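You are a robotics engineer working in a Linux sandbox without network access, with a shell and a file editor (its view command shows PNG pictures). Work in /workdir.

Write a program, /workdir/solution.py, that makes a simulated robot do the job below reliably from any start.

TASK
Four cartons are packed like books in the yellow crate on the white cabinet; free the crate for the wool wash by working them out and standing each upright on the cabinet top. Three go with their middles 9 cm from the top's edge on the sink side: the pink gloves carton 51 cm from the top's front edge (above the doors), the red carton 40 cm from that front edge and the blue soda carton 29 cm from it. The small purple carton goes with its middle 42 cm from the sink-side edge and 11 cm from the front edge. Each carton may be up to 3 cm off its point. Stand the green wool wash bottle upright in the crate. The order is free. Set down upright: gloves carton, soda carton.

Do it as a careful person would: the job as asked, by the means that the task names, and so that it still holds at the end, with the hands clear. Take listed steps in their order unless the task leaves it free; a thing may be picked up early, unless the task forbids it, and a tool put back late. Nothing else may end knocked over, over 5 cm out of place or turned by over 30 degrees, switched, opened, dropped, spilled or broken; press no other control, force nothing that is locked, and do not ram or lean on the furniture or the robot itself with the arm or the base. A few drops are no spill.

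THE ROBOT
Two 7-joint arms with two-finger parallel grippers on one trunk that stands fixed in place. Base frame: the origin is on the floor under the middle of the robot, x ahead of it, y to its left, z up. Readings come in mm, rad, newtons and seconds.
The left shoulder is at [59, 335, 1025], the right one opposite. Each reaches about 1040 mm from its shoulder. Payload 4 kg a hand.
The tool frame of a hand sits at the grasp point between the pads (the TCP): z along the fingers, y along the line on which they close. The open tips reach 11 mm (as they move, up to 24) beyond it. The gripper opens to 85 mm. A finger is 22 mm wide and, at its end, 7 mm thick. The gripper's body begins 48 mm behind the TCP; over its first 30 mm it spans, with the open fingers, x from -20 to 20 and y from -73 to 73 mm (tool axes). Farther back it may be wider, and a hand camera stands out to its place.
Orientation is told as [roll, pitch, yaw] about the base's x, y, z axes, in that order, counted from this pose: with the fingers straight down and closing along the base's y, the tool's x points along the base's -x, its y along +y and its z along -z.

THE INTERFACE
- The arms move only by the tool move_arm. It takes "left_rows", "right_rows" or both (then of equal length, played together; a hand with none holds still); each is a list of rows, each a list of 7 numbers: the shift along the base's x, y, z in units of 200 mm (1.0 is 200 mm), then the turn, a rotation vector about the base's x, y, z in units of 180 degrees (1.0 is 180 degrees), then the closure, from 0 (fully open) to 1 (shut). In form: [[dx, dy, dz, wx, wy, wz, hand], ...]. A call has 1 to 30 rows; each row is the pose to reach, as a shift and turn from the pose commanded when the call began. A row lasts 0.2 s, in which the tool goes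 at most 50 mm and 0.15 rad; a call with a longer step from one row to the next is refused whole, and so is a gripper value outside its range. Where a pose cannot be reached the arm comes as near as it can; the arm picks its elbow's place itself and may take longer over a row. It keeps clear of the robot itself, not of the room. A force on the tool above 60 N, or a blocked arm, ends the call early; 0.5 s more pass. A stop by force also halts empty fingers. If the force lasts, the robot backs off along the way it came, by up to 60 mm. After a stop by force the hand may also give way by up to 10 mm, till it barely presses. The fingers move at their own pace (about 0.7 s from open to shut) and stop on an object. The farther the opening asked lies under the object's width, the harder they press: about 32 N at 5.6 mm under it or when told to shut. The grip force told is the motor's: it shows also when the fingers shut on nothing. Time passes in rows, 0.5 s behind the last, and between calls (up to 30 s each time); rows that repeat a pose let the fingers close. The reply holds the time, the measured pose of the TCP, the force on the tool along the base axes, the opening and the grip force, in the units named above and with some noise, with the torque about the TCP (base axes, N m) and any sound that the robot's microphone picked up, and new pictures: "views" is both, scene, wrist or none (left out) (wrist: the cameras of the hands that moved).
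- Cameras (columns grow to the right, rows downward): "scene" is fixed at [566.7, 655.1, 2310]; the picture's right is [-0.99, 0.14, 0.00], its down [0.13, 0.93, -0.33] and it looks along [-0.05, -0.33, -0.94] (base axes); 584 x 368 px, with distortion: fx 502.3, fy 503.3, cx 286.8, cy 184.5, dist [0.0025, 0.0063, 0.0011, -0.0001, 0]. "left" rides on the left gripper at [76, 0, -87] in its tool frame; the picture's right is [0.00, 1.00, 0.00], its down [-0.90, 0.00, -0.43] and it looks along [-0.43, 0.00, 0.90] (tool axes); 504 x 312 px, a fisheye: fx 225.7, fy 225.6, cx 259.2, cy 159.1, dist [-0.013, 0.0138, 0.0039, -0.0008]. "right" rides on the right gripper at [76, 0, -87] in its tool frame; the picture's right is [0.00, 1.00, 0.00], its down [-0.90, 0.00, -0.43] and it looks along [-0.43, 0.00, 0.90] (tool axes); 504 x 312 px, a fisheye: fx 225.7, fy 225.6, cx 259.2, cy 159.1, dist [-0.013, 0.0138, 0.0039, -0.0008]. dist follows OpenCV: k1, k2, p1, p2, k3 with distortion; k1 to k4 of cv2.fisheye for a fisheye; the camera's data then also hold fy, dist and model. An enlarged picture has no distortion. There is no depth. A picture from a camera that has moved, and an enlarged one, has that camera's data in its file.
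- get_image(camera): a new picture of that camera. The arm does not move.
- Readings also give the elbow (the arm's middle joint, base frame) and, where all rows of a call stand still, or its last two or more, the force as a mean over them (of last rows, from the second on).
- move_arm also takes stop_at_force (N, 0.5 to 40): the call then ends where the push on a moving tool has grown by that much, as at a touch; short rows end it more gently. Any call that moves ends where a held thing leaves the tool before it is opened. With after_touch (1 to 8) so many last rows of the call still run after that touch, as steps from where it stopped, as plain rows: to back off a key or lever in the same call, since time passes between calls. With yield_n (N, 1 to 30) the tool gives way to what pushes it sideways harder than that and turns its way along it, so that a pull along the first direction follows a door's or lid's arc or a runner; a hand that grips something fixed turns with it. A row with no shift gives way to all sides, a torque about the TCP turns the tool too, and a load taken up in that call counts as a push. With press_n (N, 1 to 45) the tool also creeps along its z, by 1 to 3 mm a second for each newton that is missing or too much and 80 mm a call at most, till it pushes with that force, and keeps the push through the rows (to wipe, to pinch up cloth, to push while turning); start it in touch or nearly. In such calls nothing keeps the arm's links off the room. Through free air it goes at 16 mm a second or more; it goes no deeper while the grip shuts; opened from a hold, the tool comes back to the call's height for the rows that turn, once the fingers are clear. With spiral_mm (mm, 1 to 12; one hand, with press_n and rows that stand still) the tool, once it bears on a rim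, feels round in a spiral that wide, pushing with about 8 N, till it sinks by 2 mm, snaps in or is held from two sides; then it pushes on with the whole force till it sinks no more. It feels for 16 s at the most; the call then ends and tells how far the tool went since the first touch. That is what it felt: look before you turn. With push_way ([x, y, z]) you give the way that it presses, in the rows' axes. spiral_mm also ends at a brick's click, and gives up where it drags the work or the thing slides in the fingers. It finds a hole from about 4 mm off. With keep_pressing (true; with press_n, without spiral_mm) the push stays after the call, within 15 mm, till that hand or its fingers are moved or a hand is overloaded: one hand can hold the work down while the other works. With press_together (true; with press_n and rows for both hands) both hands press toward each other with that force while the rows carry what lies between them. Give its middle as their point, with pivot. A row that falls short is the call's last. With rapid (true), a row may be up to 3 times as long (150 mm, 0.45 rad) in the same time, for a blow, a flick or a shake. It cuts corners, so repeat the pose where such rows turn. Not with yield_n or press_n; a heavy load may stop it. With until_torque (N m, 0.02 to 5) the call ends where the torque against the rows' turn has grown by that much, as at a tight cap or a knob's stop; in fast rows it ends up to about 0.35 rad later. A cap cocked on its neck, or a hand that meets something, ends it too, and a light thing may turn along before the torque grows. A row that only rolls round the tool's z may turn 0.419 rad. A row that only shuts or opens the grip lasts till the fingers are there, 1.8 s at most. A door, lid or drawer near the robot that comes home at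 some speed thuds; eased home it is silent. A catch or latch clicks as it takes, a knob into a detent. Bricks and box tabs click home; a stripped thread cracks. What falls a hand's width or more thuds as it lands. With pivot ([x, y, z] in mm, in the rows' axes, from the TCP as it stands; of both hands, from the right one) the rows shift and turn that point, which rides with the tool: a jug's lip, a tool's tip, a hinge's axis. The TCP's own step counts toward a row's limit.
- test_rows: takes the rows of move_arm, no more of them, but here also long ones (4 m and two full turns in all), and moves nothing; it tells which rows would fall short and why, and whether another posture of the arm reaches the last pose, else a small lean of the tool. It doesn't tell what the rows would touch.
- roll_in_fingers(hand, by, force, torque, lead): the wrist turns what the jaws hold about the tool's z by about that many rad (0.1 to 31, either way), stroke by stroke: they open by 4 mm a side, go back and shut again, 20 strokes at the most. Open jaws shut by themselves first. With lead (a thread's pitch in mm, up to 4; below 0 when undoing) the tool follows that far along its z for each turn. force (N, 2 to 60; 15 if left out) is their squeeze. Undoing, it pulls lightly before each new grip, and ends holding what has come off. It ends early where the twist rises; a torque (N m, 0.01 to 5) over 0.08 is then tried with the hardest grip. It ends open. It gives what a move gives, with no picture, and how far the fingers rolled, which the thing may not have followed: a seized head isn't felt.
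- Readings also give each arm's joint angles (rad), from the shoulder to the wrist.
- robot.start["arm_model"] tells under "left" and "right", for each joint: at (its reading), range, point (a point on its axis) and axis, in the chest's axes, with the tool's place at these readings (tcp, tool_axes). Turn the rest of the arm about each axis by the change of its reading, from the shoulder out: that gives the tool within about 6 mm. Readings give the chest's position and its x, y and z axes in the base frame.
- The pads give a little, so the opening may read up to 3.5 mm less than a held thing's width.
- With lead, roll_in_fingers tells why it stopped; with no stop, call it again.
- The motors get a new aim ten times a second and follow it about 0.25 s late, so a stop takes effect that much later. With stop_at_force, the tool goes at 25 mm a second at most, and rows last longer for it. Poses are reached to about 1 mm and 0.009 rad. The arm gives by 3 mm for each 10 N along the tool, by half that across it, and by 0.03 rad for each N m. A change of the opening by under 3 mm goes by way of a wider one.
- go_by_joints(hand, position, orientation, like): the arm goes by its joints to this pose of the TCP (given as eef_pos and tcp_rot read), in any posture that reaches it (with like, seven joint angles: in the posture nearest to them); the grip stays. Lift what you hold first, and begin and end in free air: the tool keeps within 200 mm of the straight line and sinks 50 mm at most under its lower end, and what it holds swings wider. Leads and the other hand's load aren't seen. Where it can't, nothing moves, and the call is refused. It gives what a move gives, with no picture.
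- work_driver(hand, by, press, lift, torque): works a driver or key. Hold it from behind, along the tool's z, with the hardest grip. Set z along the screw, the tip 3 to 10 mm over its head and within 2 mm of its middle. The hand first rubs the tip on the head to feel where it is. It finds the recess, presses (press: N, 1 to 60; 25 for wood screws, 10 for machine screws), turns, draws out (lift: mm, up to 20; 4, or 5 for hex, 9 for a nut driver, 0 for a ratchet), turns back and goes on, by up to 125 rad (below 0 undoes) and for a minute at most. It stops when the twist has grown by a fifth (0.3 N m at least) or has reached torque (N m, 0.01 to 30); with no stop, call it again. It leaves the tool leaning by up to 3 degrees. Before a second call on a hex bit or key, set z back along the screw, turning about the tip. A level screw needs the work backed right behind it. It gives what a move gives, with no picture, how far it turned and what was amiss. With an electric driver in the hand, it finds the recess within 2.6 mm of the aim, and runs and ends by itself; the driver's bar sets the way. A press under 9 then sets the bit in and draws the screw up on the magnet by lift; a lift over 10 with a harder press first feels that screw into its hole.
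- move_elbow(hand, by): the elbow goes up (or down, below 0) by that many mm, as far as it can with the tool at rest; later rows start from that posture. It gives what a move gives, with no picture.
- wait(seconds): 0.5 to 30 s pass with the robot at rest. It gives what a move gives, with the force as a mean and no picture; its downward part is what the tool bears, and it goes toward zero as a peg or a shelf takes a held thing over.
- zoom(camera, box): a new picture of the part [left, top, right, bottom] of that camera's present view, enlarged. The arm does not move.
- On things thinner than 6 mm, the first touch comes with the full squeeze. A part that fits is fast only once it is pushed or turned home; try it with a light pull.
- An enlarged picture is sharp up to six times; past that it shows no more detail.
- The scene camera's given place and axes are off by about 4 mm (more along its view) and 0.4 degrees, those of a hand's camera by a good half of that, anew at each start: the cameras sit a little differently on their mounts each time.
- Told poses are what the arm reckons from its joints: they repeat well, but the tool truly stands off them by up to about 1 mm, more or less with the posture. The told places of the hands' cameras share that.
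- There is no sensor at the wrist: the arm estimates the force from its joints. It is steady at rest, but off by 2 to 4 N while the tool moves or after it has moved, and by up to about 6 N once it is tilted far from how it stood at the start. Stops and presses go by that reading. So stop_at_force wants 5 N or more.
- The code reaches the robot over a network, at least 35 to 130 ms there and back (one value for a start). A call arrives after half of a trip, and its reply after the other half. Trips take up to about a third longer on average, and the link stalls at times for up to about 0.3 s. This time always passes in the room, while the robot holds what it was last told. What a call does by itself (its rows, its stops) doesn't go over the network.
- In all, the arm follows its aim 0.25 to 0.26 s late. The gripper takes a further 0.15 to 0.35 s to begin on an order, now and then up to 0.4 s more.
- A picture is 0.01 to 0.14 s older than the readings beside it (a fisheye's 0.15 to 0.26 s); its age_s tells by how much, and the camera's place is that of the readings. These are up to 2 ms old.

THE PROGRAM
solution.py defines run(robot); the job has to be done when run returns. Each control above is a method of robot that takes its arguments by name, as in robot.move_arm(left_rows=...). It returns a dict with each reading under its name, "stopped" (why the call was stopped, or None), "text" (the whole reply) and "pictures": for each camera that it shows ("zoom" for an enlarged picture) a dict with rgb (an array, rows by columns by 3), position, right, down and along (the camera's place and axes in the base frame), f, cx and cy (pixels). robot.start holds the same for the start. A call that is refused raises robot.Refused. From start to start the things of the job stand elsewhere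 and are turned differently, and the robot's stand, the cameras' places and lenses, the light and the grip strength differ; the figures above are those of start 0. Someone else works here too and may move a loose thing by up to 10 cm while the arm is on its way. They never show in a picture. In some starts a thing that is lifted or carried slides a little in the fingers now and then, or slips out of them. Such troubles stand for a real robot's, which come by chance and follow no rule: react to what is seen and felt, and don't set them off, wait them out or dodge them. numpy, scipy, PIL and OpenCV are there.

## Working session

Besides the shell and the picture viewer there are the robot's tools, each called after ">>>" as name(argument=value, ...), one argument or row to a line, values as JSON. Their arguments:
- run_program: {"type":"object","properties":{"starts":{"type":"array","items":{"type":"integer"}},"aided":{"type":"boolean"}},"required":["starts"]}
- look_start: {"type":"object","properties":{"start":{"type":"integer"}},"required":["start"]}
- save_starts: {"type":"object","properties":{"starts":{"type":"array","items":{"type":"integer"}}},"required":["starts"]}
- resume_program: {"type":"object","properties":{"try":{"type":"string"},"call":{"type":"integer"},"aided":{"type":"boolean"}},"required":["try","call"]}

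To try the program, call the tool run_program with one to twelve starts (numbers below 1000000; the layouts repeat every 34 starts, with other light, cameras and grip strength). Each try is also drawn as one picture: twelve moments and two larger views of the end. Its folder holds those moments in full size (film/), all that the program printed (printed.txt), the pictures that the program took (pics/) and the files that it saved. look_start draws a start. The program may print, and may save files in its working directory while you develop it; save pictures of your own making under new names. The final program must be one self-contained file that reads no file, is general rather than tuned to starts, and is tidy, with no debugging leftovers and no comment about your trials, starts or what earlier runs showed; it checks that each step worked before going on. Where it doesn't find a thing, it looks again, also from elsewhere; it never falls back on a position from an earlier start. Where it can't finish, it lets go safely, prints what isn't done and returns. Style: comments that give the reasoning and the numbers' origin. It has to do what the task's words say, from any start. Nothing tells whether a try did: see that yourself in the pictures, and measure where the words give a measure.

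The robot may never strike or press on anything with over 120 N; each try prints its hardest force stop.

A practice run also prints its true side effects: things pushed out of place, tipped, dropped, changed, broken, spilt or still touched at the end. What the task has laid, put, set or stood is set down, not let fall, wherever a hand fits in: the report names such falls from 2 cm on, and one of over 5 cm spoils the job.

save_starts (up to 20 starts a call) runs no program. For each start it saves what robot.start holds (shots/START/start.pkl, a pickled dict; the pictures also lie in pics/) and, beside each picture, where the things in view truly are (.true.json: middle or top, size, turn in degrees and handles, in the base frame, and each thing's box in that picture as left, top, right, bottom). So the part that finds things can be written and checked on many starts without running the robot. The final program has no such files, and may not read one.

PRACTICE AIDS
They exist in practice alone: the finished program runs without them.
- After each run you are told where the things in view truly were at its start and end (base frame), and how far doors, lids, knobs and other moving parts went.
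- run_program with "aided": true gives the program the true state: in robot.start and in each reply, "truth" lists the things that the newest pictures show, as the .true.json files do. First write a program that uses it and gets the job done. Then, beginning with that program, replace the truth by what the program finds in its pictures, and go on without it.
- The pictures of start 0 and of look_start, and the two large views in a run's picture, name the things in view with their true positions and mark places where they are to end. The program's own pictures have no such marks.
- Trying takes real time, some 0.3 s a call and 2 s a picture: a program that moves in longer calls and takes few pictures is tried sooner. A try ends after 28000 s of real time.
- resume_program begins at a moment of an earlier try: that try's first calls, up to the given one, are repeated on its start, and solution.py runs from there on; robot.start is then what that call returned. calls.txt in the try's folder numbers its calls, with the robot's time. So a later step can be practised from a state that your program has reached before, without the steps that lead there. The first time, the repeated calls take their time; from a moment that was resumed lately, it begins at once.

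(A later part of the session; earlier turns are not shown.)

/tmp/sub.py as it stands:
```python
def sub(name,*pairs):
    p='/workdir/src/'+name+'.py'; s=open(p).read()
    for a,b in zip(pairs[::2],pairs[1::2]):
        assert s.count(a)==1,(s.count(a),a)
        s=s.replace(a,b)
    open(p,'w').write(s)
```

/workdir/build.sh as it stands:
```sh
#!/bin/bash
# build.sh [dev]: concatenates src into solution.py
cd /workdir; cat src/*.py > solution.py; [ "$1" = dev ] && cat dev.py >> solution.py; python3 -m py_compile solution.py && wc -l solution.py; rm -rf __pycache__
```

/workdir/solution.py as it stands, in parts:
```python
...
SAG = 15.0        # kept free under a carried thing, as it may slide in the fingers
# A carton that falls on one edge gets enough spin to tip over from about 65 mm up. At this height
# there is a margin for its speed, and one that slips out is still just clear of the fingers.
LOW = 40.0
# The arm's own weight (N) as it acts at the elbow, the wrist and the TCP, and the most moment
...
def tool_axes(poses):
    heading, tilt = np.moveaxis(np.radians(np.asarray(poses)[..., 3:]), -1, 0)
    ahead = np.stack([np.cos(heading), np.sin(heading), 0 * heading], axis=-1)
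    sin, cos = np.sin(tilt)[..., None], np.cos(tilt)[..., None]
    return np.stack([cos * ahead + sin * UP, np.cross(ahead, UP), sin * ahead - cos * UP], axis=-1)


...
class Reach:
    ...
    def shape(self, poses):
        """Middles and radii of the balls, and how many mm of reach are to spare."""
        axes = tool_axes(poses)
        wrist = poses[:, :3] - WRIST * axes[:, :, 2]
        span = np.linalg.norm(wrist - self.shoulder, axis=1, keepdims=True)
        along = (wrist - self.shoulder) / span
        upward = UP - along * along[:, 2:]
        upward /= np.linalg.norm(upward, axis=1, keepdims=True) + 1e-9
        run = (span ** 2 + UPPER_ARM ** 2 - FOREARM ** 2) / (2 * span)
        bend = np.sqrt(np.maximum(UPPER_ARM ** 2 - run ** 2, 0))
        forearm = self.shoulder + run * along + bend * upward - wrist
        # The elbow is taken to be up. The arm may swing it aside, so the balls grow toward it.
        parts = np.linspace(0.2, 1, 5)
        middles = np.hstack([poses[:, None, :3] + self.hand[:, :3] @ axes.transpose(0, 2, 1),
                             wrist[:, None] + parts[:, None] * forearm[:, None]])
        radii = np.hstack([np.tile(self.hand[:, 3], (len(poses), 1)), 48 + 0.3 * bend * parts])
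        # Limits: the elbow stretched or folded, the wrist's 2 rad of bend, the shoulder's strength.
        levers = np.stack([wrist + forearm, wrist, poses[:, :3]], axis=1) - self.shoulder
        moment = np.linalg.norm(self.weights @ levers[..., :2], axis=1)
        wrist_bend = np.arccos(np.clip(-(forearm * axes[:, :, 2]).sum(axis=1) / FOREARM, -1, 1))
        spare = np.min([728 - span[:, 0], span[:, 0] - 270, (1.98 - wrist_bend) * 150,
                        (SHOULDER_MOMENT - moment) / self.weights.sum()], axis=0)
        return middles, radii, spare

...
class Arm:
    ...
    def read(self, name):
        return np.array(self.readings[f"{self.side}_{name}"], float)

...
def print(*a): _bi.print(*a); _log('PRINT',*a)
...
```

>>> run_program(
  starts=[2,7,10,11,16,21],
  aided=true,
)

```text
start 2: the program ran to its end; ended at 184 s after 107 calls; force stops 0; side effects: wool wash tipped; wool wash was dropped, not set down; picture: runs/025_start2/film.png
truly, at the start (base frame, mm): gloves box middle [440.0, -12.0, 964.0], turned 0.0 degrees; white cabinet top top [620.0, 150.0, 870.0], turned -90.0 degrees; colour catcher box middle [440.0, 32.0, 949.0], turned 0.0 degrees; washing soda box middle [440.0, 84.0, 959.0], turned 0.0 degrees; moth sachet box middle [440.0, -56.0, 944.0], turned 0.0 degrees; wool wash bottle middle [797.0, 51.0, 993.0], turned 75.0 degrees; can crate middle [440.0, -1.0, 915.0], turned -90.0 degrees; ammonia bottle cap middle [632.0, 134.0, 1179.0], turned -49.0 degrees; ammonia bottle middle [632.0, 134.0, 1028.0], turned -49.0 degrees; bleach jug cap middle [707.0, 233.0, 1227.0], turned -35.0 degrees; bleach jug middle [708.0, 232.0, 1053.0], turned -35.0 degrees; wool wash bottle cap middle [798.0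, 56.0, 1128.0], turned 75.0 degrees
truly, at the end (base frame, mm): gloves box middle [440.0, -12.0, 964.0], turned 0.0 degrees; colour catcher box middle [440.0, 32.0, 949.0], turned 0.0 degrees; washing soda box middle [440.0, 84.0, 959.0], turned 0.0 degrees; moth sachet box middle [440.0, -56.0, 944.0], turned 0.0 degrees; wool wash bottle middle [823.0, -243.0, 904.0], turned 23.0 degrees; ammonia bottle cap middle [632.0, 134.0, 1179.0], turned -49.0 degrees; ammonia bottle middle [632.0, 134.0, 1028.0], turned -49.0 degrees; gas cock middle [896.0, -384.0, 1294.0], turned to -0.0 degrees (shut 90.0, open 0.0); striped rag middle [852.0, -16.0, 1455.0], its own corners [[849.0, 100.0, 1468.0], [853.0, -118.0, 1475.0], [861.0, -127.0, 1446.0], [884.0, 88.0, 1446.0]], 24% lying open; can crate middle [440.0, -1.0, 915.0], turned -90.0 degrees; bleach jug cap middle [707.0, 233.0, 1227.0], turned -35.0 degrees; hot tap middle [859.0, -445.0, 1020.0], turned to 0.0 degrees (shut 0.0, open 120.0); bleach jug middle [708.0, 232.0, 1053.0], turned -35.0 degrees; wool wash bottle cap middle [880.0, -365.0, 902.0], turned 23.0 degrees
truly, parts that move: washer wall switch turns from -7 (shut) to 7 (open) degrees: 7 at the start, 7 to 7 on the way, 7 at the end; gas cock turns from 90 (shut) to 0 (open) degrees: -0 at the start, -0 to -0 on the way, -0 at the end; hot tap turns from 0 (shut) to 120 (open) degrees: 0 at the start, 0 to 0 on the way, 0 at the end
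28:ok9 nat 40:ok13 56:ok12 28:ok26 40:ok23 56:X

start 7: the program ran to its end; ended at 105 s after 58 calls; force stops 0; side effects: wool wash tipped; wool wash was dropped, not set down; picture: runs/025_start7/film.png
truly, at the start (base frame, mm): gloves box middle [457.0, -41.0, 964.0], turned 0.0 degrees; white cabinet top top [670.0, 200.0, 870.0], turned -90.0 degrees; colour catcher box middle [457.0, 3.0, 949.0], turned 0.0 degrees; washing soda box middle [457.0, 55.0, 959.0], turned 0.0 degrees; moth sachet box middle [457.0, -85.0, 944.0], turned 0.0 degrees; wool wash bottle middle [946.0, 109.0, 993.0], turned -141.0 degrees; ammonia bottle cap middle [649.0, 105.0, 1179.0], turned -49.0 degrees; ammonia bottle middle [649.0, 105.0, 1028.0], turned -49.0 degrees; can crate middle [457.0, -30.0, 915.0], turned -90.0 degrees; bleach jug middle [725.0, 203.0, 1053.0], turned -35.0 degrees; bleach jug cap middle [724.0, 204.0, 1227.0], turned -35.0 degrees
truly, at the end (base frame, mm): gloves box middle [455.0, -41.0, 964.0], turned 0.0 degrees; colour catcher box middle [455.0, 3.0, 949.0], turned 0.0 degrees; washing soda box middle [455.0, 55.0, 959.0], turned 0.0 degrees; moth sachet box middle [455.0, -85.0, 944.0], turned 0.0 degrees; wool wash bottle middle [664.0, -13.0, 904.0], turned -143.0 degrees; ammonia bottle cap middle [652.0, 116.0, 1179.0], turned -44.0 degrees; ammonia bottle middle [652.0, 116.0, 1028.0], turned -44.0 degrees; bleach jug cap middle [724.0, 204.0, 1227.0], turned -35.0 degrees; bleach jug middle [725.0, 203.0, 1053.0], turned -35.0 degrees; wool wash bottle cap middle [579.0, 92.0, 902.0], turned -143.0 degrees; striped rag middle [902.0, 34.0, 1455.0], its own corners [[899.0, 150.0, 1468.0], [903.0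, -68.0, 1475.0], [911.0, -77.0, 1446.0], [934.0, 138.0, 1446.0]], 24% lying open; can crate middle [453.0, -30.0, 915.0], turned -89.0 degrees; gas cock middle [946.0, -334.0, 1294.0], turned to -0.0 degrees (shut 90.0, open 0.0); washer wall switch middle [985.0, 311.0, 1108.0], turned to 7.0 degrees (shut -7.0, open 7.0)
truly, parts that move: washer wall switch turns from -7 (shut) to 7 (open) degrees: 7 at the start, 7 to 7 on the way, 7 at the end; gas cock turns from 90 (shut) to 0 (open) degrees: -0 at the start, -0 to -0 on the way, -0 at the end; hot tap turns from 0 (shut) to 120 (open) degrees: 0 at the start, 0 to 0 on the way, 0 at the end
28:X

start 10: the program ran to its end; ended at 160 s after 88 calls; force stops 0; side effects: wool wash tipped; wool wash was dropped, not set down; picture: runs/025_start10/film.png
truly, at the start (base frame, mm): gloves box middle [540.0, 3.0, 964.0], turned 0.0 degrees; white cabinet top top [720.0, 200.0, 870.0], turned -90.0 degrees; colour catcher box middle [540.0, 47.0, 949.0], turned 0.0 degrees; washing soda box middle [573.0, 108.0, 959.0], turned 0.0 degrees; moth sachet box middle [540.0, -41.0, 944.0], turned 0.0 degrees; wool wash bottle middle [949.0, 93.0, 993.0], turned 4.0 degrees; can crate middle [540.0, 14.0, 915.0], turned -90.0 degrees; ammonia bottle cap middle [732.0, 149.0, 1179.0], turned -49.0 degrees; ammonia bottle middle [732.0, 149.0, 1028.0], turned -49.0 degrees; bleach jug middle [808.0, 247.0, 1053.0], turned -35.0 degrees; bleach jug cap middle [807.0, 248.0, 1227.0], turned -35.0 degrees
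truly, at the end (base frame, mm): gloves box middle [540.0, 3.0, 964.0], turned 0.0 degrees; white cabinet top top [720.0, 200.0, 870.0], turned -90.0 degrees; colour catcher box middle [540.0, 47.0, 949.0], turned 0.0 degrees; washing soda box middle [573.0, 108.0, 959.0], turned 0.0 degrees; moth sachet box middle [540.0, -41.0, 944.0], turned 0.0 degrees; wool wash bottle middle [869.0, -35.0, 904.0], turned -81.0 degrees; ammonia bottle cap middle [732.0, 149.0, 1179.0], turned -49.0 degrees; ammonia bottle middle [732.0, 149.0, 1028.0], turned -49.0 degrees; bleach jug cap middle [807.0, 248.0, 1227.0], turned -35.0 degrees; bleach jug middle [808.0, 247.0, 1053.0], turned -35.0 degrees; can crate middle [540.0, 14.0, 915.0], turned -90.0 degrees; striped rag middle [952.0, 34.0, 1455.0], its own corners [[949.0, 150.0, 1468.0], [953.0, -68.0, 1475.0], [961.0, -77.0, 1446.0], [984.0, 138.0, 1446.0]], 24% lying open; wool wash bottle cap middle [1003.0, -20.0, 902.0], turned -81.0 degrees; gas cock middle [996.0, -334.0, 1294.0], turned to -0.0 degrees (shut 90.0, open 0.0); washer wall switch middle [1035.0, 311.0, 1108.0], turned to 7.0 degrees (shut -7.0, open 7.0)
truly, parts that move: washer wall switch turns from -7 (shut) to 7 (open) degrees: 7 at the start, 7 to 7 on the way, 7 at the end; gas cock turns from 90 (shut) to 0 (open) degrees: -0 at the start, -0 to -0 on the way, -0 at the end; hot tap turns from 0 (shut) to 120 (open) degrees: 0 at the start, 0 to 0 on the way, 0 at the end
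28:ok2 40:ok16 56:ok4 28:X

start 11: the program ran to its end; ended at 106 s after 58 calls; force stops 0; side effects: wool wash tipped; wool wash was dropped, not set down; picture: runs/025_start11/film.png
truly, at the start (base frame, mm): gloves box middle [490.0, -84.0, 964.0], turned 0.0 degrees; white cabinet top top [670.0, 100.0, 870.0], turned -90.0 degrees; colour catcher box middle [490.0, -40.0, 949.0], turned 0.0 degrees; washing soda box middle [512.0, 23.0, 959.0], turned 0.0 degrees; moth sachet box middle [490.0, -128.0, 944.0], turned 0.0 degrees; wool wash bottle middle [947.0, 62.0, 993.0], turned -88.0 degrees; ammonia bottle cap middle [682.0, 62.0, 1179.0], turned -49.0 degrees; can crate middle [490.0, -73.0, 915.0], turned -90.0 degrees; ammonia bottle middle [682.0, 62.0, 1028.0], turned -49.0 degrees; bleach jug cap middle [757.0, 161.0, 1227.0], turned -35.0 degrees; bleach jug middle [758.0, 160.0, 1053.0], turned -35.0 degrees
truly, at the end (base frame, mm): gloves box middle [487.0, -84.0, 964.0], turned -1.0 degrees; white cabinet top top [670.0, 100.0, 870.0], turned -90.0 degrees; colour catcher box middle [488.0, -40.0, 949.0], turned -1.0 degrees; washing soda box middle [511.0, 23.0, 959.0], turned -1.0 degrees; moth sachet box middle [487.0, -128.0, 944.0], turned -1.0 degrees; wool wash bottle middle [659.0, -281.0, 904.0], turned 3.0 degrees; ammonia bottle cap middle [682.0, 62.0, 1179.0], turned -49.0 degrees; ammonia bottle middle [682.0, 62.0, 1028.0], turned -49.0 degrees; bleach jug cap middle [757.0, 161.0, 1227.0], turned -35.0 degrees; striped rag middle [902.0, -66.0, 1455.0], its own corners [[899.0, 50.0, 1468.0], [903.0, -168.0, 1475.0], [911.0, -177.0, 1446.0], [934.0, 38.0, 1446.0]], 24% lying open; bleach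 jug middle [758.0, 160.0, 1053.0], turned -35.0 degrees; can crate middle [486.0, -72.0, 915.0], turned -92.0 degrees; gas cock middle [946.0, -434.0, 1294.0], turned to -0.0 degrees (shut 90.0, open 0.0); washer wall switch middle [985.0, 211.0, 1108.0], turned to 7.0 degrees (shut -7.0, open 7.0); wool wash bottle cap middle [671.0, -416.0, 902.0], turned 3.0 degrees
truly, parts that move: washer wall switch turns from -7 (shut) to 7 (open) degrees: 7 at the start, 7 to 7 on the way, 7 at the end; gas cock turns from 90 (shut) to 0 (open) degrees: -0 at the start, -0 to -0 on the way, -0 at the end; hot tap turns from 0 (shut) to 120 (open) degrees: 0 at the start, 0 to 0 on the way, 0 at the end
56:X

start 16: the program ran to its end; ended at 105 s after 58 calls; force stops 0; side effects: wool wash tipped; wool wash was dropped, not set down; picture: runs/025_start16/film.png
truly, at the start (base frame, mm): gloves box middle [452.0, -91.0, 964.0], turned 0.0 degrees; white cabinet top top [670.0, 150.0, 870.0], turned -90.0 degrees; colour catcher box middle [452.0, -47.0, 949.0], turned 0.0 degrees; washing soda box middle [452.0, 5.0, 959.0], turned 0.0 degrees; moth sachet box middle [452.0, -135.0, 944.0], turned 0.0 degrees; wool wash bottle middle [910.0, 95.0, 993.0], turned 126.0 degrees; can crate middle [452.0, -80.0, 915.0], turned -90.0 degrees; ammonia bottle cap middle [644.0, 55.0, 1179.0], turned -49.0 degrees; ammonia bottle middle [644.0, 55.0, 1028.0], turned -49.0 degrees; bleach jug cap middle [719.0, 154.0, 1227.0], turned -35.0 degrees; bleach jug middle [720.0, 153.0, 1053.0], turned -35.0 degrees
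truly, at the end (base frame, mm): gloves box middle [446.0, -90.0, 964.0], turned -2.0 degrees; colour catcher box middle [448.0, -46.0, 949.0], turned -1.0 degrees; washing soda box middle [449.0, 7.0, 959.0], turned -2.0 degrees; moth sachet box middle [446.0, -134.0, 944.0], turned -1.0 degrees; wool wash bottle middle [590.0, -252.0, 904.0], turned 149.0 degrees; ammonia bottle cap middle [644.0, 55.0, 1179.0], turned -49.0 degrees; ammonia bottle middle [644.0, 55.0, 1028.0], turned -49.0 degrees; bleach jug cap middle [719.0, 154.0, 1227.0], turned -35.0 degrees; bleach jug middle [720.0, 153.0, 1053.0], turned -35.0 degrees; can crate middle [443.0, -76.0, 915.0], turned -93.0 degrees; striped rag middle [902.0, -16.0, 1455.0], its own corners [[899.0, 100.0, 1468.0], [903.0, -118.0, 1475.0], [911.0, -127.0, 1446.0], [934.0, 88.0, 1446.0]], 24% lying open; wool wash bottle cap middle [517.0, -366.0, 902.0], turned 149.0 degrees; gas cock middle [946.0, -384.0, 1294.0], turned to -0.0 degrees (shut 90.0, open 0.0)
truly, parts that move: washer wall switch turns from -7 (shut) to 7 (open) degrees: 7 at the start, 7 to 7 on the way, 7 at the end; gas cock turns from 90 (shut) to 0 (open) degrees: -0 at the start, -0 to -0 on the way, -0 at the end; hot tap turns from 0 (shut) to 120 (open) degrees: 0 at the start, 0 to 0 on the way, 0 at the end
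56:X

start 21: the program ran to its end; ended at 107 s after 57 calls; force stops 0; side effects: wool wash tipped; wool wash was dropped, not set down; picture: runs/025_start21/film.png
truly, at the start (base frame, mm): gloves box middle [440.0, -91.0, 964.0], turned 0.0 degrees; white cabinet top top [620.0, 100.0, 870.0], turned -90.0 degrees; colour catcher box middle [440.0, -47.0, 949.0], turned 0.0 degrees; washing soda box middle [440.0, 5.0, 959.0], turned 0.0 degrees; moth sachet box middle [440.0, -135.0, 944.0], turned 0.0 degrees; wool wash bottle middle [896.0, -13.0, 993.0], turned 69.0 degrees; ammonia bottle cap middle [632.0, 55.0, 1179.0], turned -49.0 degrees; ammonia bottle middle [632.0, 55.0, 1028.0], turned -49.0 degrees; can crate middle [440.0, -80.0, 915.0], turned -90.0 degrees; bleach jug cap middle [707.0, 154.0, 1227.0], turned -35.0 degrees; bleach jug middle [708.0, 153.0, 1053.0], turned -35.0 degrees
truly, at the end (base frame, mm): gloves box middle [440.0, -91.0, 964.0], turned 0.0 degrees; white cabinet top top [620.0, 100.0, 870.0], turned -90.0 degrees; colour catcher box middle [440.0, -47.0, 949.0], turned 0.0 degrees; washing soda box middle [440.0, 5.0, 959.0], turned 0.0 degrees; moth sachet box middle [440.0, -135.0, 944.0], turned 0.0 degrees; wool wash bottle middle [760.0, -304.0, 904.0], turned 31.0 degrees; ammonia bottle cap middle [632.0, 55.0, 1179.0], turned -49.0 degrees; ammonia bottle middle [632.0, 55.0, 1028.0], turned -49.0 degrees; bleach jug cap middle [707.0, 154.0, 1227.0], turned -35.0 degrees; bleach jug middle [708.0, 153.0, 1053.0], turned -35.0 degrees; striped rag middle [852.0, -66.0, 1455.0], its own corners [[849.0, 50.0, 1468.0], [853.0, -168.0, 1475.0], [861.0, -177.0, 1446.0], [884.0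, 38.0, 1446.0]], 24% lying open; can crate middle [440.0, -80.0, 915.0], turned -90.0 degrees; gas cock middle [896.0, -434.0, 1294.0], turned to -0.0 degrees (shut 90.0, open 0.0)
truly, parts that move: washer wall switch turns from -7 (shut) to 7 (open) degrees: 7 at the start, 7 to 7 on the way, 7 at the end; gas cock turns from 90 (shut) to 0 (open) degrees: -0 at the start, -0 to -0 on the way, -0 at the end; hot tap turns from 0 (shut) to 120 (open) degrees: 0 at the start, 0 to 0 on the way, 0 at the end
56:X
```

```bash
cd /workdir && ./build.sh && cat t_land.py && python3 t_land.py 'runs/0*' 2>&1 | tail -60
```

```text
1641 solution.py
import pickle,glob,sys,lib,numpy as np; globals().update(lib.load('e'))
from data import *
np.set_printoptions(precision=0,suppress=True,linewidth=200)
for d in sorted(sum((glob.glob('runs/'+p) for p in sys.argv[1:]),[])):
    try: L=pickle.load(open(d+'/log.pkl','rb'))
    except Exception: continue
    last={}; prev={}
    for i,(tag,r) in enumerate(L):
        if 'clock' in r and 'left_eef_pos' in r and ('stopped' in r) and not r.get('pictures'): prev=dict(last)
        last.update(r)
        if r.get('stopped') and 'left the tool' in r['stopped']:
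            h='left' if '(left' in r['stopped'] else 'right'; k=tag.split('/')[0]
            if k not in N: continue
            p=np.array(r[h+'_eef_pos']); A=Rotation.from_euler('xyz',r[h+'_tcp_rot']).as_matrix()@ZERO_AXES; y=A[:,1]; F=np.array([np.cross(UP,y),y,UP])
            t=next((t for tg,rr in L[i+1:] for t in rr.get('truth') or [] if t['name']==N[k] and rr.get('pictures')),None)
            hd=np.degrees(np.arctan2(F[0,1],F[0,0])); z0=[np.array(rr[h+'_eef_pos'])[2] for tg,rr in L[:i] if tg==k+"/grasp" and h+"_eef_pos" in rr][-1:] or [0]; z0=z0[0]
            print(d[5:],k,tag.split('/')[-1],r['stopped'][8:20],'tilt %d'%np.degrees(np.arctan2(A[2,0],-A[2,2])),'up %d'%(p[2]-z0),'moved',F@(p-prev[h+'_eef_pos']),'grip %.0f'%prev[h+'_gripper_force'],'| lands',(F@(t['centre']-p))[:2],'z',t['centre'][2],'tilt',round(t['tilt']),'yaw',round(wrap(t['yaw']-hd,180)))
```

```bash
cd /workdir && for s in 7 11 16 21; do echo == $s; tail -14 runs/025_start$s/log.txt | cut -c1-200; done
```

```text
== 7
 84.3 #41 approach/choose/make_ready l 0 [ 500   40 1300] -25/45 F [ 0  0 -1] g 72.9 0.0 q [ 0.4  0.  -0.3  1.3  0.2  1.  -0.3]  
 84.3    plan left 8 [ 711.6  -85.  1118.2  -32.8   60. ] d53 [ 713.2  -83.5 1118.2  -32.6   60. ]
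 86.8 #43 approach l 6 [ 614  -22 1205] -33/60 F [ 0  0 -1] g 78.9 0.0 q [ 0.4  0.2 -0.3  1.6  0.2  0.3 -0.2]  
 86.8    locate bottle err [-1.2 -2.8  0. ] y-22 lean 0/0 sup 0.79 den 0.13 
 89.2 #47 approach l 5 [ 672  -61 1146] -33/60 F [ 0  0 -2] g 78.9 0.0 q [ 0.5  0.4 -0.1  1.5  0.3  0.2 -0.2]  
 89.2    locate bottle err [-2.1 -0.8  0. ] y-24 lean 0/0 sup 0.84 den 0.10 
 90.3 #49  l 1 [ 672  -59 1145] -33/60 F [ 1 -1 -2] g 78.9 0.1 q [ 0.5  0.4 -0.1  1.5  0.3  0.2 -0.2]  
 92.3 #50  l 6 [ 712  -85 1118] -33/60 F [ 0 -1 -2] g 78.9 0.0 q [ 0.5  0.5 -0.1  1.4  0.3  0.2 -0.2]  
 94.2 #51  l 1 [ 712  -84 1119] -33/60 F [ 1  0 -1] g 48.8 37.8 q [ 0.5  0.5 -0.1  1.4  0.3  0.2 -0.2]  
 97.4 #52  l 9 [ 698 -118 1147] -33/60 F [  0   0 -13] g 48.8 38.1 q [ 0.6  0.5 -0.1  1.3  0.3  0.3 -0.3]  
100.1 #53  l 7 [ 728  -41 1146] -33/60 F [ 0  0 -2] g 39.6 0.0 q [ 0.3  0.5 -0.3  1.4  0.2  0.2 -0.1]  
101.5 #54  l 1 [ 728  -41 1146] -33/60 F [ 0  0 -2] g 72.9 0.1 q [ 0.3  0.5 -0.3  1.4  0.2  0.2 -0.1]  
103.4 #55  l 6 [ 689  -14 1175] -33/60 F [-1 -1 -2] g 72.9 0.0 q [ 0.2  0.4 -0.4  1.5  0.2  0.3 -0. ]  
105.0 #56  r 0 [ 330 -397 1300] 25/55 F [ 1 -2  0] g 85.1 0.0 q [ 0.4 -0.7  0.6  1.7 -0.2  1.2  0.7]  
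== 11
 85.8 #41 approach/choose/make_ready l 0 [ 500   40 1300] -25/45 F [3 1 0] g 85.1 0.1 q [ 0.7  0.   0.   1.3  0.2  1.  -0.3]  
 85.8    plan left 8 [ 723.7 -175.2 1118.2  -37.7   60. ] d53 [ 711.6 -162.3 1118.2  -38.5   60. ]
 88.7 #43 approach l 8 [ 631 -103 1206] -38/60 F [ 3 -1 -1] g 78.3 0.1 q [ 0.6  0.3 -0.1  1.4  0.1  0.3 -0. ]  
 88.7    locate bottle err [-1.1 -0.9  0. ] y17 lean 0/0 sup 0.87 den 0.07 
 90.6 #47 approach l 5 [ 682 -150 1145] -37/60 F [ 2 -1  1] g 78.3 0.0 q [ 0.6  0.5 -0.   1.3  0.1  0.2 -0.1]  
 90.6    locate bottle err [-2.1 -0.5  0. ] y18 lean 0/0 sup 0.92 den 0.05 
 91.6 #49  l 1 [ 680 -149 1147] -37/60 F [ 3 -1 -1] g 78.3 0.1 q [ 0.6  0.5 -0.   1.3  0.1  0.2 -0.1]  
 93.3 #50  l 6 [ 718 -178 1117] -38/60 F [1 1 0] g 78.3 0.0 q [ 0.6  0.7 -0.1  1.2  0.1  0.3 -0.1]  
 95.2 #51  l 1 [ 718 -178 1118] -38/60 F [ 2  2 -2] g 48.6 28.0 q [ 0.6  0.7 -0.1  1.2  0.1  0.3 -0.1]  
 97.9 #52  l 10 [ 698 -200 1172] -38/60 F [  1   2 -10] g 48.6 28.3 q [ 0.7  0.6  0.   1.1  0.1  0.4 -0.1]  
100.6 #53  l 7 [ 759 -143 1172] -38/60 F [ 1  0 -1] g 39.9 0.1 q [ 0.5  0.7 -0.1  1.  -0.   0.4  0.1]  thud
102.7 #54  l 1 [ 758 -142 1174] -38/60 F [ 2  2 -2] g 71.8 0.1 q [ 0.5  0.7 -0.1  1.  -0.   0.4  0.1]  
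104.5 #55  l 6 [ 721 -113 1201] -38/60 F [2 1 2] g 71.8 0.1 q [ 0.5  0.5 -0.2  1.1 -0.   0.4  0.1]  
106.0 #56  r 0 [ 330 -494 1300] 25/55 F [-3  0 -2] g 72.6 0.0 q [ 0.6 -0.7  0.9  1.6 -0.1  1.3  0.8]  
== 16
 85.2 #41 approach/choose/make_ready l 0 [ 500   40 1300] -25/45 F [2 0 0] g 85.0 0.0 q [ 0.7  0.   0.   1.3  0.2  1.  -0.3]  
 85.2    plan left 8 [ 724.5 -136.4 1118.2  -35.5   60. ] d53 [ 718.3 -133.6 1118.2  -35.6   60. ]
 87.7 #43 approach l 7 [ 629  -69 1206] -35/60 F [ 2 -1  0] g 78.4 0.0 q [ 0.6  0.3 -0.   1.5  0.   0.3  0. ]  
 87.7    locate bottle err [2.6 2.2 0. ] y14 lean 0/0 sup 0.90 den 0.01 
 89.6 #47 approach l 5 [ 693 -103 1145] -36/60 F [ 1 -1  0] g 78.4 0.0 q [ 0.5  0.5 -0.1  1.4 -0.   0.2  0. ]  
 89.6    locate bottle err [1.7 2.8 0. ] y17 lean 0/0 sup 0.91 den 0.03 
 90.6 #49  l 1 [ 691 -102 1147] -35/60 F [ 2 -1 -2] g 78.4 0.1 q [ 0.6  0.5 -0.   1.4  0.   0.2  0. ]  
 92.3 #50  l 6 [ 730 -131 1118] -35/60 F [ 1 -1 -2] g 78.4 0.1 q [ 0.6  0.6 -0.   1.3  0.   0.2  0. ]  
 94.2 #51  l 1 [ 730 -132 1119] -36/60 F [ 0 -3  1] g 48.0 26.8 q [ 0.6  0.6 -0.   1.3  0.   0.2  0. ]  
 97.5 #52  l 10 [ 760 -129 1174] -36/60 F [  3  -2 -11] g 48.0 26.6 q [ 0.5  0.7 -0.1  1.  -0.   0.4  0.1]  
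100.3 #53  l 7 [ 678 -148 1173] -35/60 F [ 3 -1  0] g 40.2 0.2 q [ 0.7  0.5  0.1  1.3  0.1  0.3 -0.1]  thud
101.6 #54  l 1 [ 678 -148 1173] -35/60 F [ 4 -1  0] g 72.2 0.0 q [ 0.7  0.5  0.1  1.3  0.1  0.3 -0.1]  
103.5 #55  l 6 [ 639 -120 1201] -35/60 F [ 3 -1 -2] g 72.2 0.0 q [ 0.7  0.4  0.1  1.4  0.1  0.3 -0.1]  
105.1 #56  r 0 [ 330 -449 1300] 25/55 F [ 3 -2  2] g 72.5 0.3 q [ 0.7 -0.8  0.7  1.7  0.   1.3  0.6]  
== 21
 85.9 #40 approach/choose/make_ready l 7 [ 500   40 1300] -25/45 F [ 0  0 -1] g 72.8 0.2 q [ 0.7  0.  -0.   1.3  0.2  1.  -0.3]  
 86.8 #41 approach/choose/make_ready l 0 [ 500   40 1300] -25/45 F [0 0 0] g 72.8 0.0 q [ 0.7  0.  -0.   1.3  0.2  1.  -0.3]  
 86.8    plan left 8 [ 664.2 -189.7 1118.2  -41.1   60. ] d53 [ 662.6 -186.  1118.2  -40.9   60. ]
 89.6 #43 approach l 7 [ 576 -112 1205] -41/59 F [0 0 0] g 78.8 0.0 q [ 0.7  0.3 -0.1  1.5  0.   0.3  0. ]  
 89.6    locate bottle err [-0.1 -0.2  0. ] y-20 lean 0/0 sup 0.83 den 0.03 
 91.9 #47 approach l 5 [ 628 -159 1146] -41/60 F [0 1 0] g 78.8 0.1 q [ 0.7  0.5 -0.   1.5  0.   0.2 -0. ]  
 91.9    locate bottle err [ 0.4 -0.3  0. ] y-23 lean 0/0 sup 0.86 den 0.05 
 94.0 #49  l 6 [ 664 -190 1118] -41/60 F [0 1 0] g 78.8 0.0 q [ 0.7  0.6 -0.   1.3  0.   0.2 -0. ]  
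 95.4 #50  l 1 [ 664 -189 1118] -41/60 F [0 2 1] g 48.8 19.7 q [ 0.7  0.6 -0.   1.3  0.   0.2 -0. ]  
 99.0 #51  l 11 [ 663 -225 1174] -41/60 F [-1  0 -8] g 48.8 20.0 q [ 0.8  0.6  0.   1.1  0.   0.4 -0.1]  
101.8 #52  l 7 [ 665 -142 1174] -41/60 F [-1  0  0] g 40.4 0.0 q [ 0.6  0.5 -0.1  1.3 -0.   0.3  0.1]  thud
103.0 #53  l 1 [ 665 -142 1174] -41/60 F [-1  1 -1] g 72.4 0.1 q [ 0.6  0.5 -0.1  1.3 -0.   0.3  0.1]  
104.8 #54  l 6 [ 630 -110 1201] -41/60 F [0 0 1] g 72.4 0.1 q [ 0.5  0.4 -0.2  1.4 -0.   0.3  0.1]  
106.5 #55  r 0 [ 330 -499 1300] 25/55 F [0 1 0] g 85.2 0.0 q [ 0.6 -0.7  0.9  1.6 -0.1  1.3  0.8]  
```

```bash
cd /workdir && python3 t_land.py '0*' 2>&1 | cut -c1-200 | tail -70
```

```text
009_start59 blue blue in row 5 (ri tilt 19 up 1067 moved [ 0.  1. 41.] grip 31 | lands [5. 1.] z 959.0 tilt 0 yaw -1
012_start70 bottle bottle in row 12 (r tilt 61 up 87 moved [-125.   12.   58.] grip 36 | lands [ 11. -24.] z 993.0 tilt 0 yaw -24
012_start93 bottle lift in row 4 (ri tilt 59 up 29 moved [-0. -1. 30.] grip 30 | lands [14.  5.] z 993.0 tilt 0 yaw -56
012_start96 bottle bottle in row 8 (ri tilt 60 up 133 moved [-61. -57. 103.] grip 33 | lands [88. 22.] z 904.0 tilt 91 yaw -30
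015_start142 blue blue in row 7 (ri tilt 20 up 154 moved [ -0.  -0. 116.] grip 30 | lands [-0.  4.] z 959.0 tilt 0 yaw -1
015_start148 pink pink in row 30 (r tilt 39 up 52 moved [333. 136.  12.] grip 9 | lands [-12. -10.] z 960.0 tilt 0 yaw 0
015_start159 bottle lift in row 10 (r tilt 60 up 40 moved [-34.   6.  40.] grip 18 | lands [14. -3.] z 993.0 tilt 0 yaw 58
016_start188 pink pink in row 2 (ri tilt 40 up 47 moved [26. 12. -3.] grip 16 | lands [ 1. -2.] z 960.0 tilt 0 yaw 0
016_start188 bottle bottle in row 9 (ri tilt 60 up 85 moved [-53. -51.  46.] grip 33 | lands [53. 50.] z 993.0 tilt 0 yaw 3
016_start190 bottle lift in row 5 (ri tilt 59 up 39 moved [ 0. -1. 39.] grip 19 | lands [ 3. -2.] z 993.0 tilt 0 yaw -28
018_start204 pink pink in row 7 (ri tilt 44 up 44 moved [ 66.  36. -35.] grip 11 | lands [-31. -18.] z 960.0 tilt 0 yaw -1
018_start209 purple purple in row 26 (l tilt 19 up 69 moved [ -61. -235.   29.] grip 10 | lands [ -8. -92.] z 890.0 tilt 90 yaw 1
018_start225 pink pink in row 8 (ri tilt 39 up 53 moved [69. 28. -9.] grip 20 | lands [-44. -20.] z 960.0 tilt 0 yaw -4
018_start229 pink pink in row 30 (r tilt 35 up 63 moved [237. 166.  23.] grip 13 | lands [-8. -6.] z 960.0 tilt 0 yaw -1
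020_start2 bottle lift in row 5 (ri tilt 59 up 40 moved [ 0. -1. 40.] grip 18 | lands [7. 0.] z 993.0 tilt 0 yaw 51
020_start9 pink pink in row 30 (r tilt 40 up 85 moved [277. 169.  45.] grip 15 | lands [-13.  -9.] z 960.0 tilt 0 yaw 0
022_start241 purple lift in row 5 (ri tilt 9 up 40 moved [-0. -0. 40.] grip 14 | lands [0. 0.] z 944.0 tilt 0 yaw 0
022_start241 bottle lift in row 5 (ri tilt 59 up 40 moved [ 1. -0. 40.] grip 27 | lands [10.  8.] z 993.0 tilt 0 yaw -74
022_start251 pink pink in row 30 (r tilt 39 up 69 moved [310. 182.  28.] grip 17 | lands [ 65. -25.] z 920.0 tilt 90 yaw 0
023_start229 bottle lift in row 5 (ri tilt 59 up 40 moved [-0.  1. 41.] grip 26 | lands [16. 19.] z 993.0 tilt 0 yaw -56
023_start245 blue blue in row 10 (r tilt 20 up 174 moved [ 27. -30. 134.] grip 31 | lands [-40.  97.] z 950.0 tilt 50 yaw -10
023_start248 pink lift in row 5 (ri tilt 54 up 40 moved [-0. -0. 40.] grip 14 | lands [18.  3.] z 964.0 tilt 0 yaw -2
023_start251 purple purple in row 20 (r tilt 9 up 36 moved [ 127. -208.   -4.] grip 16 | lands [-3.  1.] z 940.0 tilt 0 yaw 0
023_start70 blue lift in row 5 (ri tilt 34 up 39 moved [-1. -1. 40.] grip 36 | lands [5. 2.] z 959.0 tilt 0 yaw 0
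023_start96 pink pink in row 30 (r tilt 39 up 34 moved [279. 186.  -6.] grip 14 | lands [-46. -10.] z 960.0 tilt 0 yaw -4
024_start148 pink lift in row 5 (ri tilt 39 up 39 moved [-0. -0. 39.] grip 10 | lands [8. 2.] z 964.0 tilt 0 yaw -2
024_start148 pink lift in row 5 (ri tilt 35 up 40 moved [-0. -0. 41.] grip 10 | lands [12.  3.] z 964.0 tilt 0 yaw 3
024_start159 pink pink in row 30 (r tilt 39 up 35 moved [287.  69.  -5.] grip 12 | lands [-3. -2.] z 960.0 tilt 0 yaw -1
024_start2 pink lift in row 5 (ri tilt 39 up 40 moved [-0. -0. 40.] grip 8 | lands [ 4. -4.] z 964.0 tilt 0 yaw 0
024_start245 pink pink in row 12 (r tilt 45 up 36 moved [112.  70.   1.] grip 15 | lands [-5. -5.] z 960.0 tilt 0 yaw 0
024_start9 red red in row 10 (r tilt 20 up 36 moved [-3. 30. -0.] grip 4 | lands [11. -7.] z 945.0 tilt 0 yaw -1
024_start9 red lift in row 5 (ri tilt 30 up 39 moved [-0. -0. 39.] grip 14 | lands [6. 0.] z 945.0 tilt 0 yaw -2
```

```bash
cd /workdir && ls runs | sed 's/_start.*//' | sort | uniq -c; grep -l "wool wash bottle slipped" runs/*/printed.txt
```

```text
      1 003
      1 004
      2 005
     12 006
      6 007
      6 008
      4 009
      1 010
      6 011
      6 012
      4 013
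      4 014
     12 015
     12 016
      4 017
     10 018
      8 019
     12 020
     12 021
      2 022
     12 023
     12 024
      6 025
runs/012_start70/printed.txt
runs/012_start93/printed.txt
runs/012_start96/printed.txt
runs/015_start159/printed.txt
runs/016_start188/printed.txt
runs/016_start190/printed.txt
runs/020_start2/printed.txt
runs/021_start248/printed.txt
runs/022_start241/printed.txt
runs/023_start229/printed.txt
```

```bash
cd /workdir
cat /tmp/sub.py; python3 - <<'E'
exec(open('/tmp/sub.py').read())
sub('c_plan', '''# A carton that falls on one edge gets enough spin to tip over from about 65 mm up. At this height
# there is a margin for its speed, and one that slips out is still just clear of the fingers.
''', '''# By its angular momentum, a slim carton that lands on one edge can tip over from about 70 mm up.
# This height leaves a margin for its speed, and one that slips out is just clear of the fingers.
''')
sub('c_plan', '''            axes = tool_axes(poses)
            height =''', '''            axes = tool_axes(poses)      # a load keeps its tilt, so it hangs equally low in all
            height =''')
E
./build.sh; awk 'length>100' solution.py; python3 -m pyflakes solution.py 2>&1 | head; python3 - <<'E'
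import re,ast
src=open('/workdir/solution.py').read()
t=ast.parse(src)
names=set()
for n in ast.walk(t):
    if isinstance(n,(ast.FunctionDef,ast.ClassDef)): names.add(n.name)
    if isinstance(n,ast.Assign):
        for x in ast.walk(n):
            if isinstance(x,ast.Name) and isinstance(x.ctx,ast.Store): names.add(x.id)
            if isinstance(x,ast.Attribute) and isinstance(x.ctx,ast.Store): names.add(x.attr)
print([n for n in names if len(re.findall(r'\b'+n+r'\b',src))<2])
E
```

```text
def sub(name,*pairs):
    p='/workdir/src/'+name+'.py'; s=open(p).read()
    for a,b in zip(pairs[::2],pairs[1::2]):
        assert s.count(a)==1,(s.count(a),a)
        s=s.replace(a,b)
    open(p,'w').write(s)
1641 solution.py
python3.13: No module named pyflakes
[]
```

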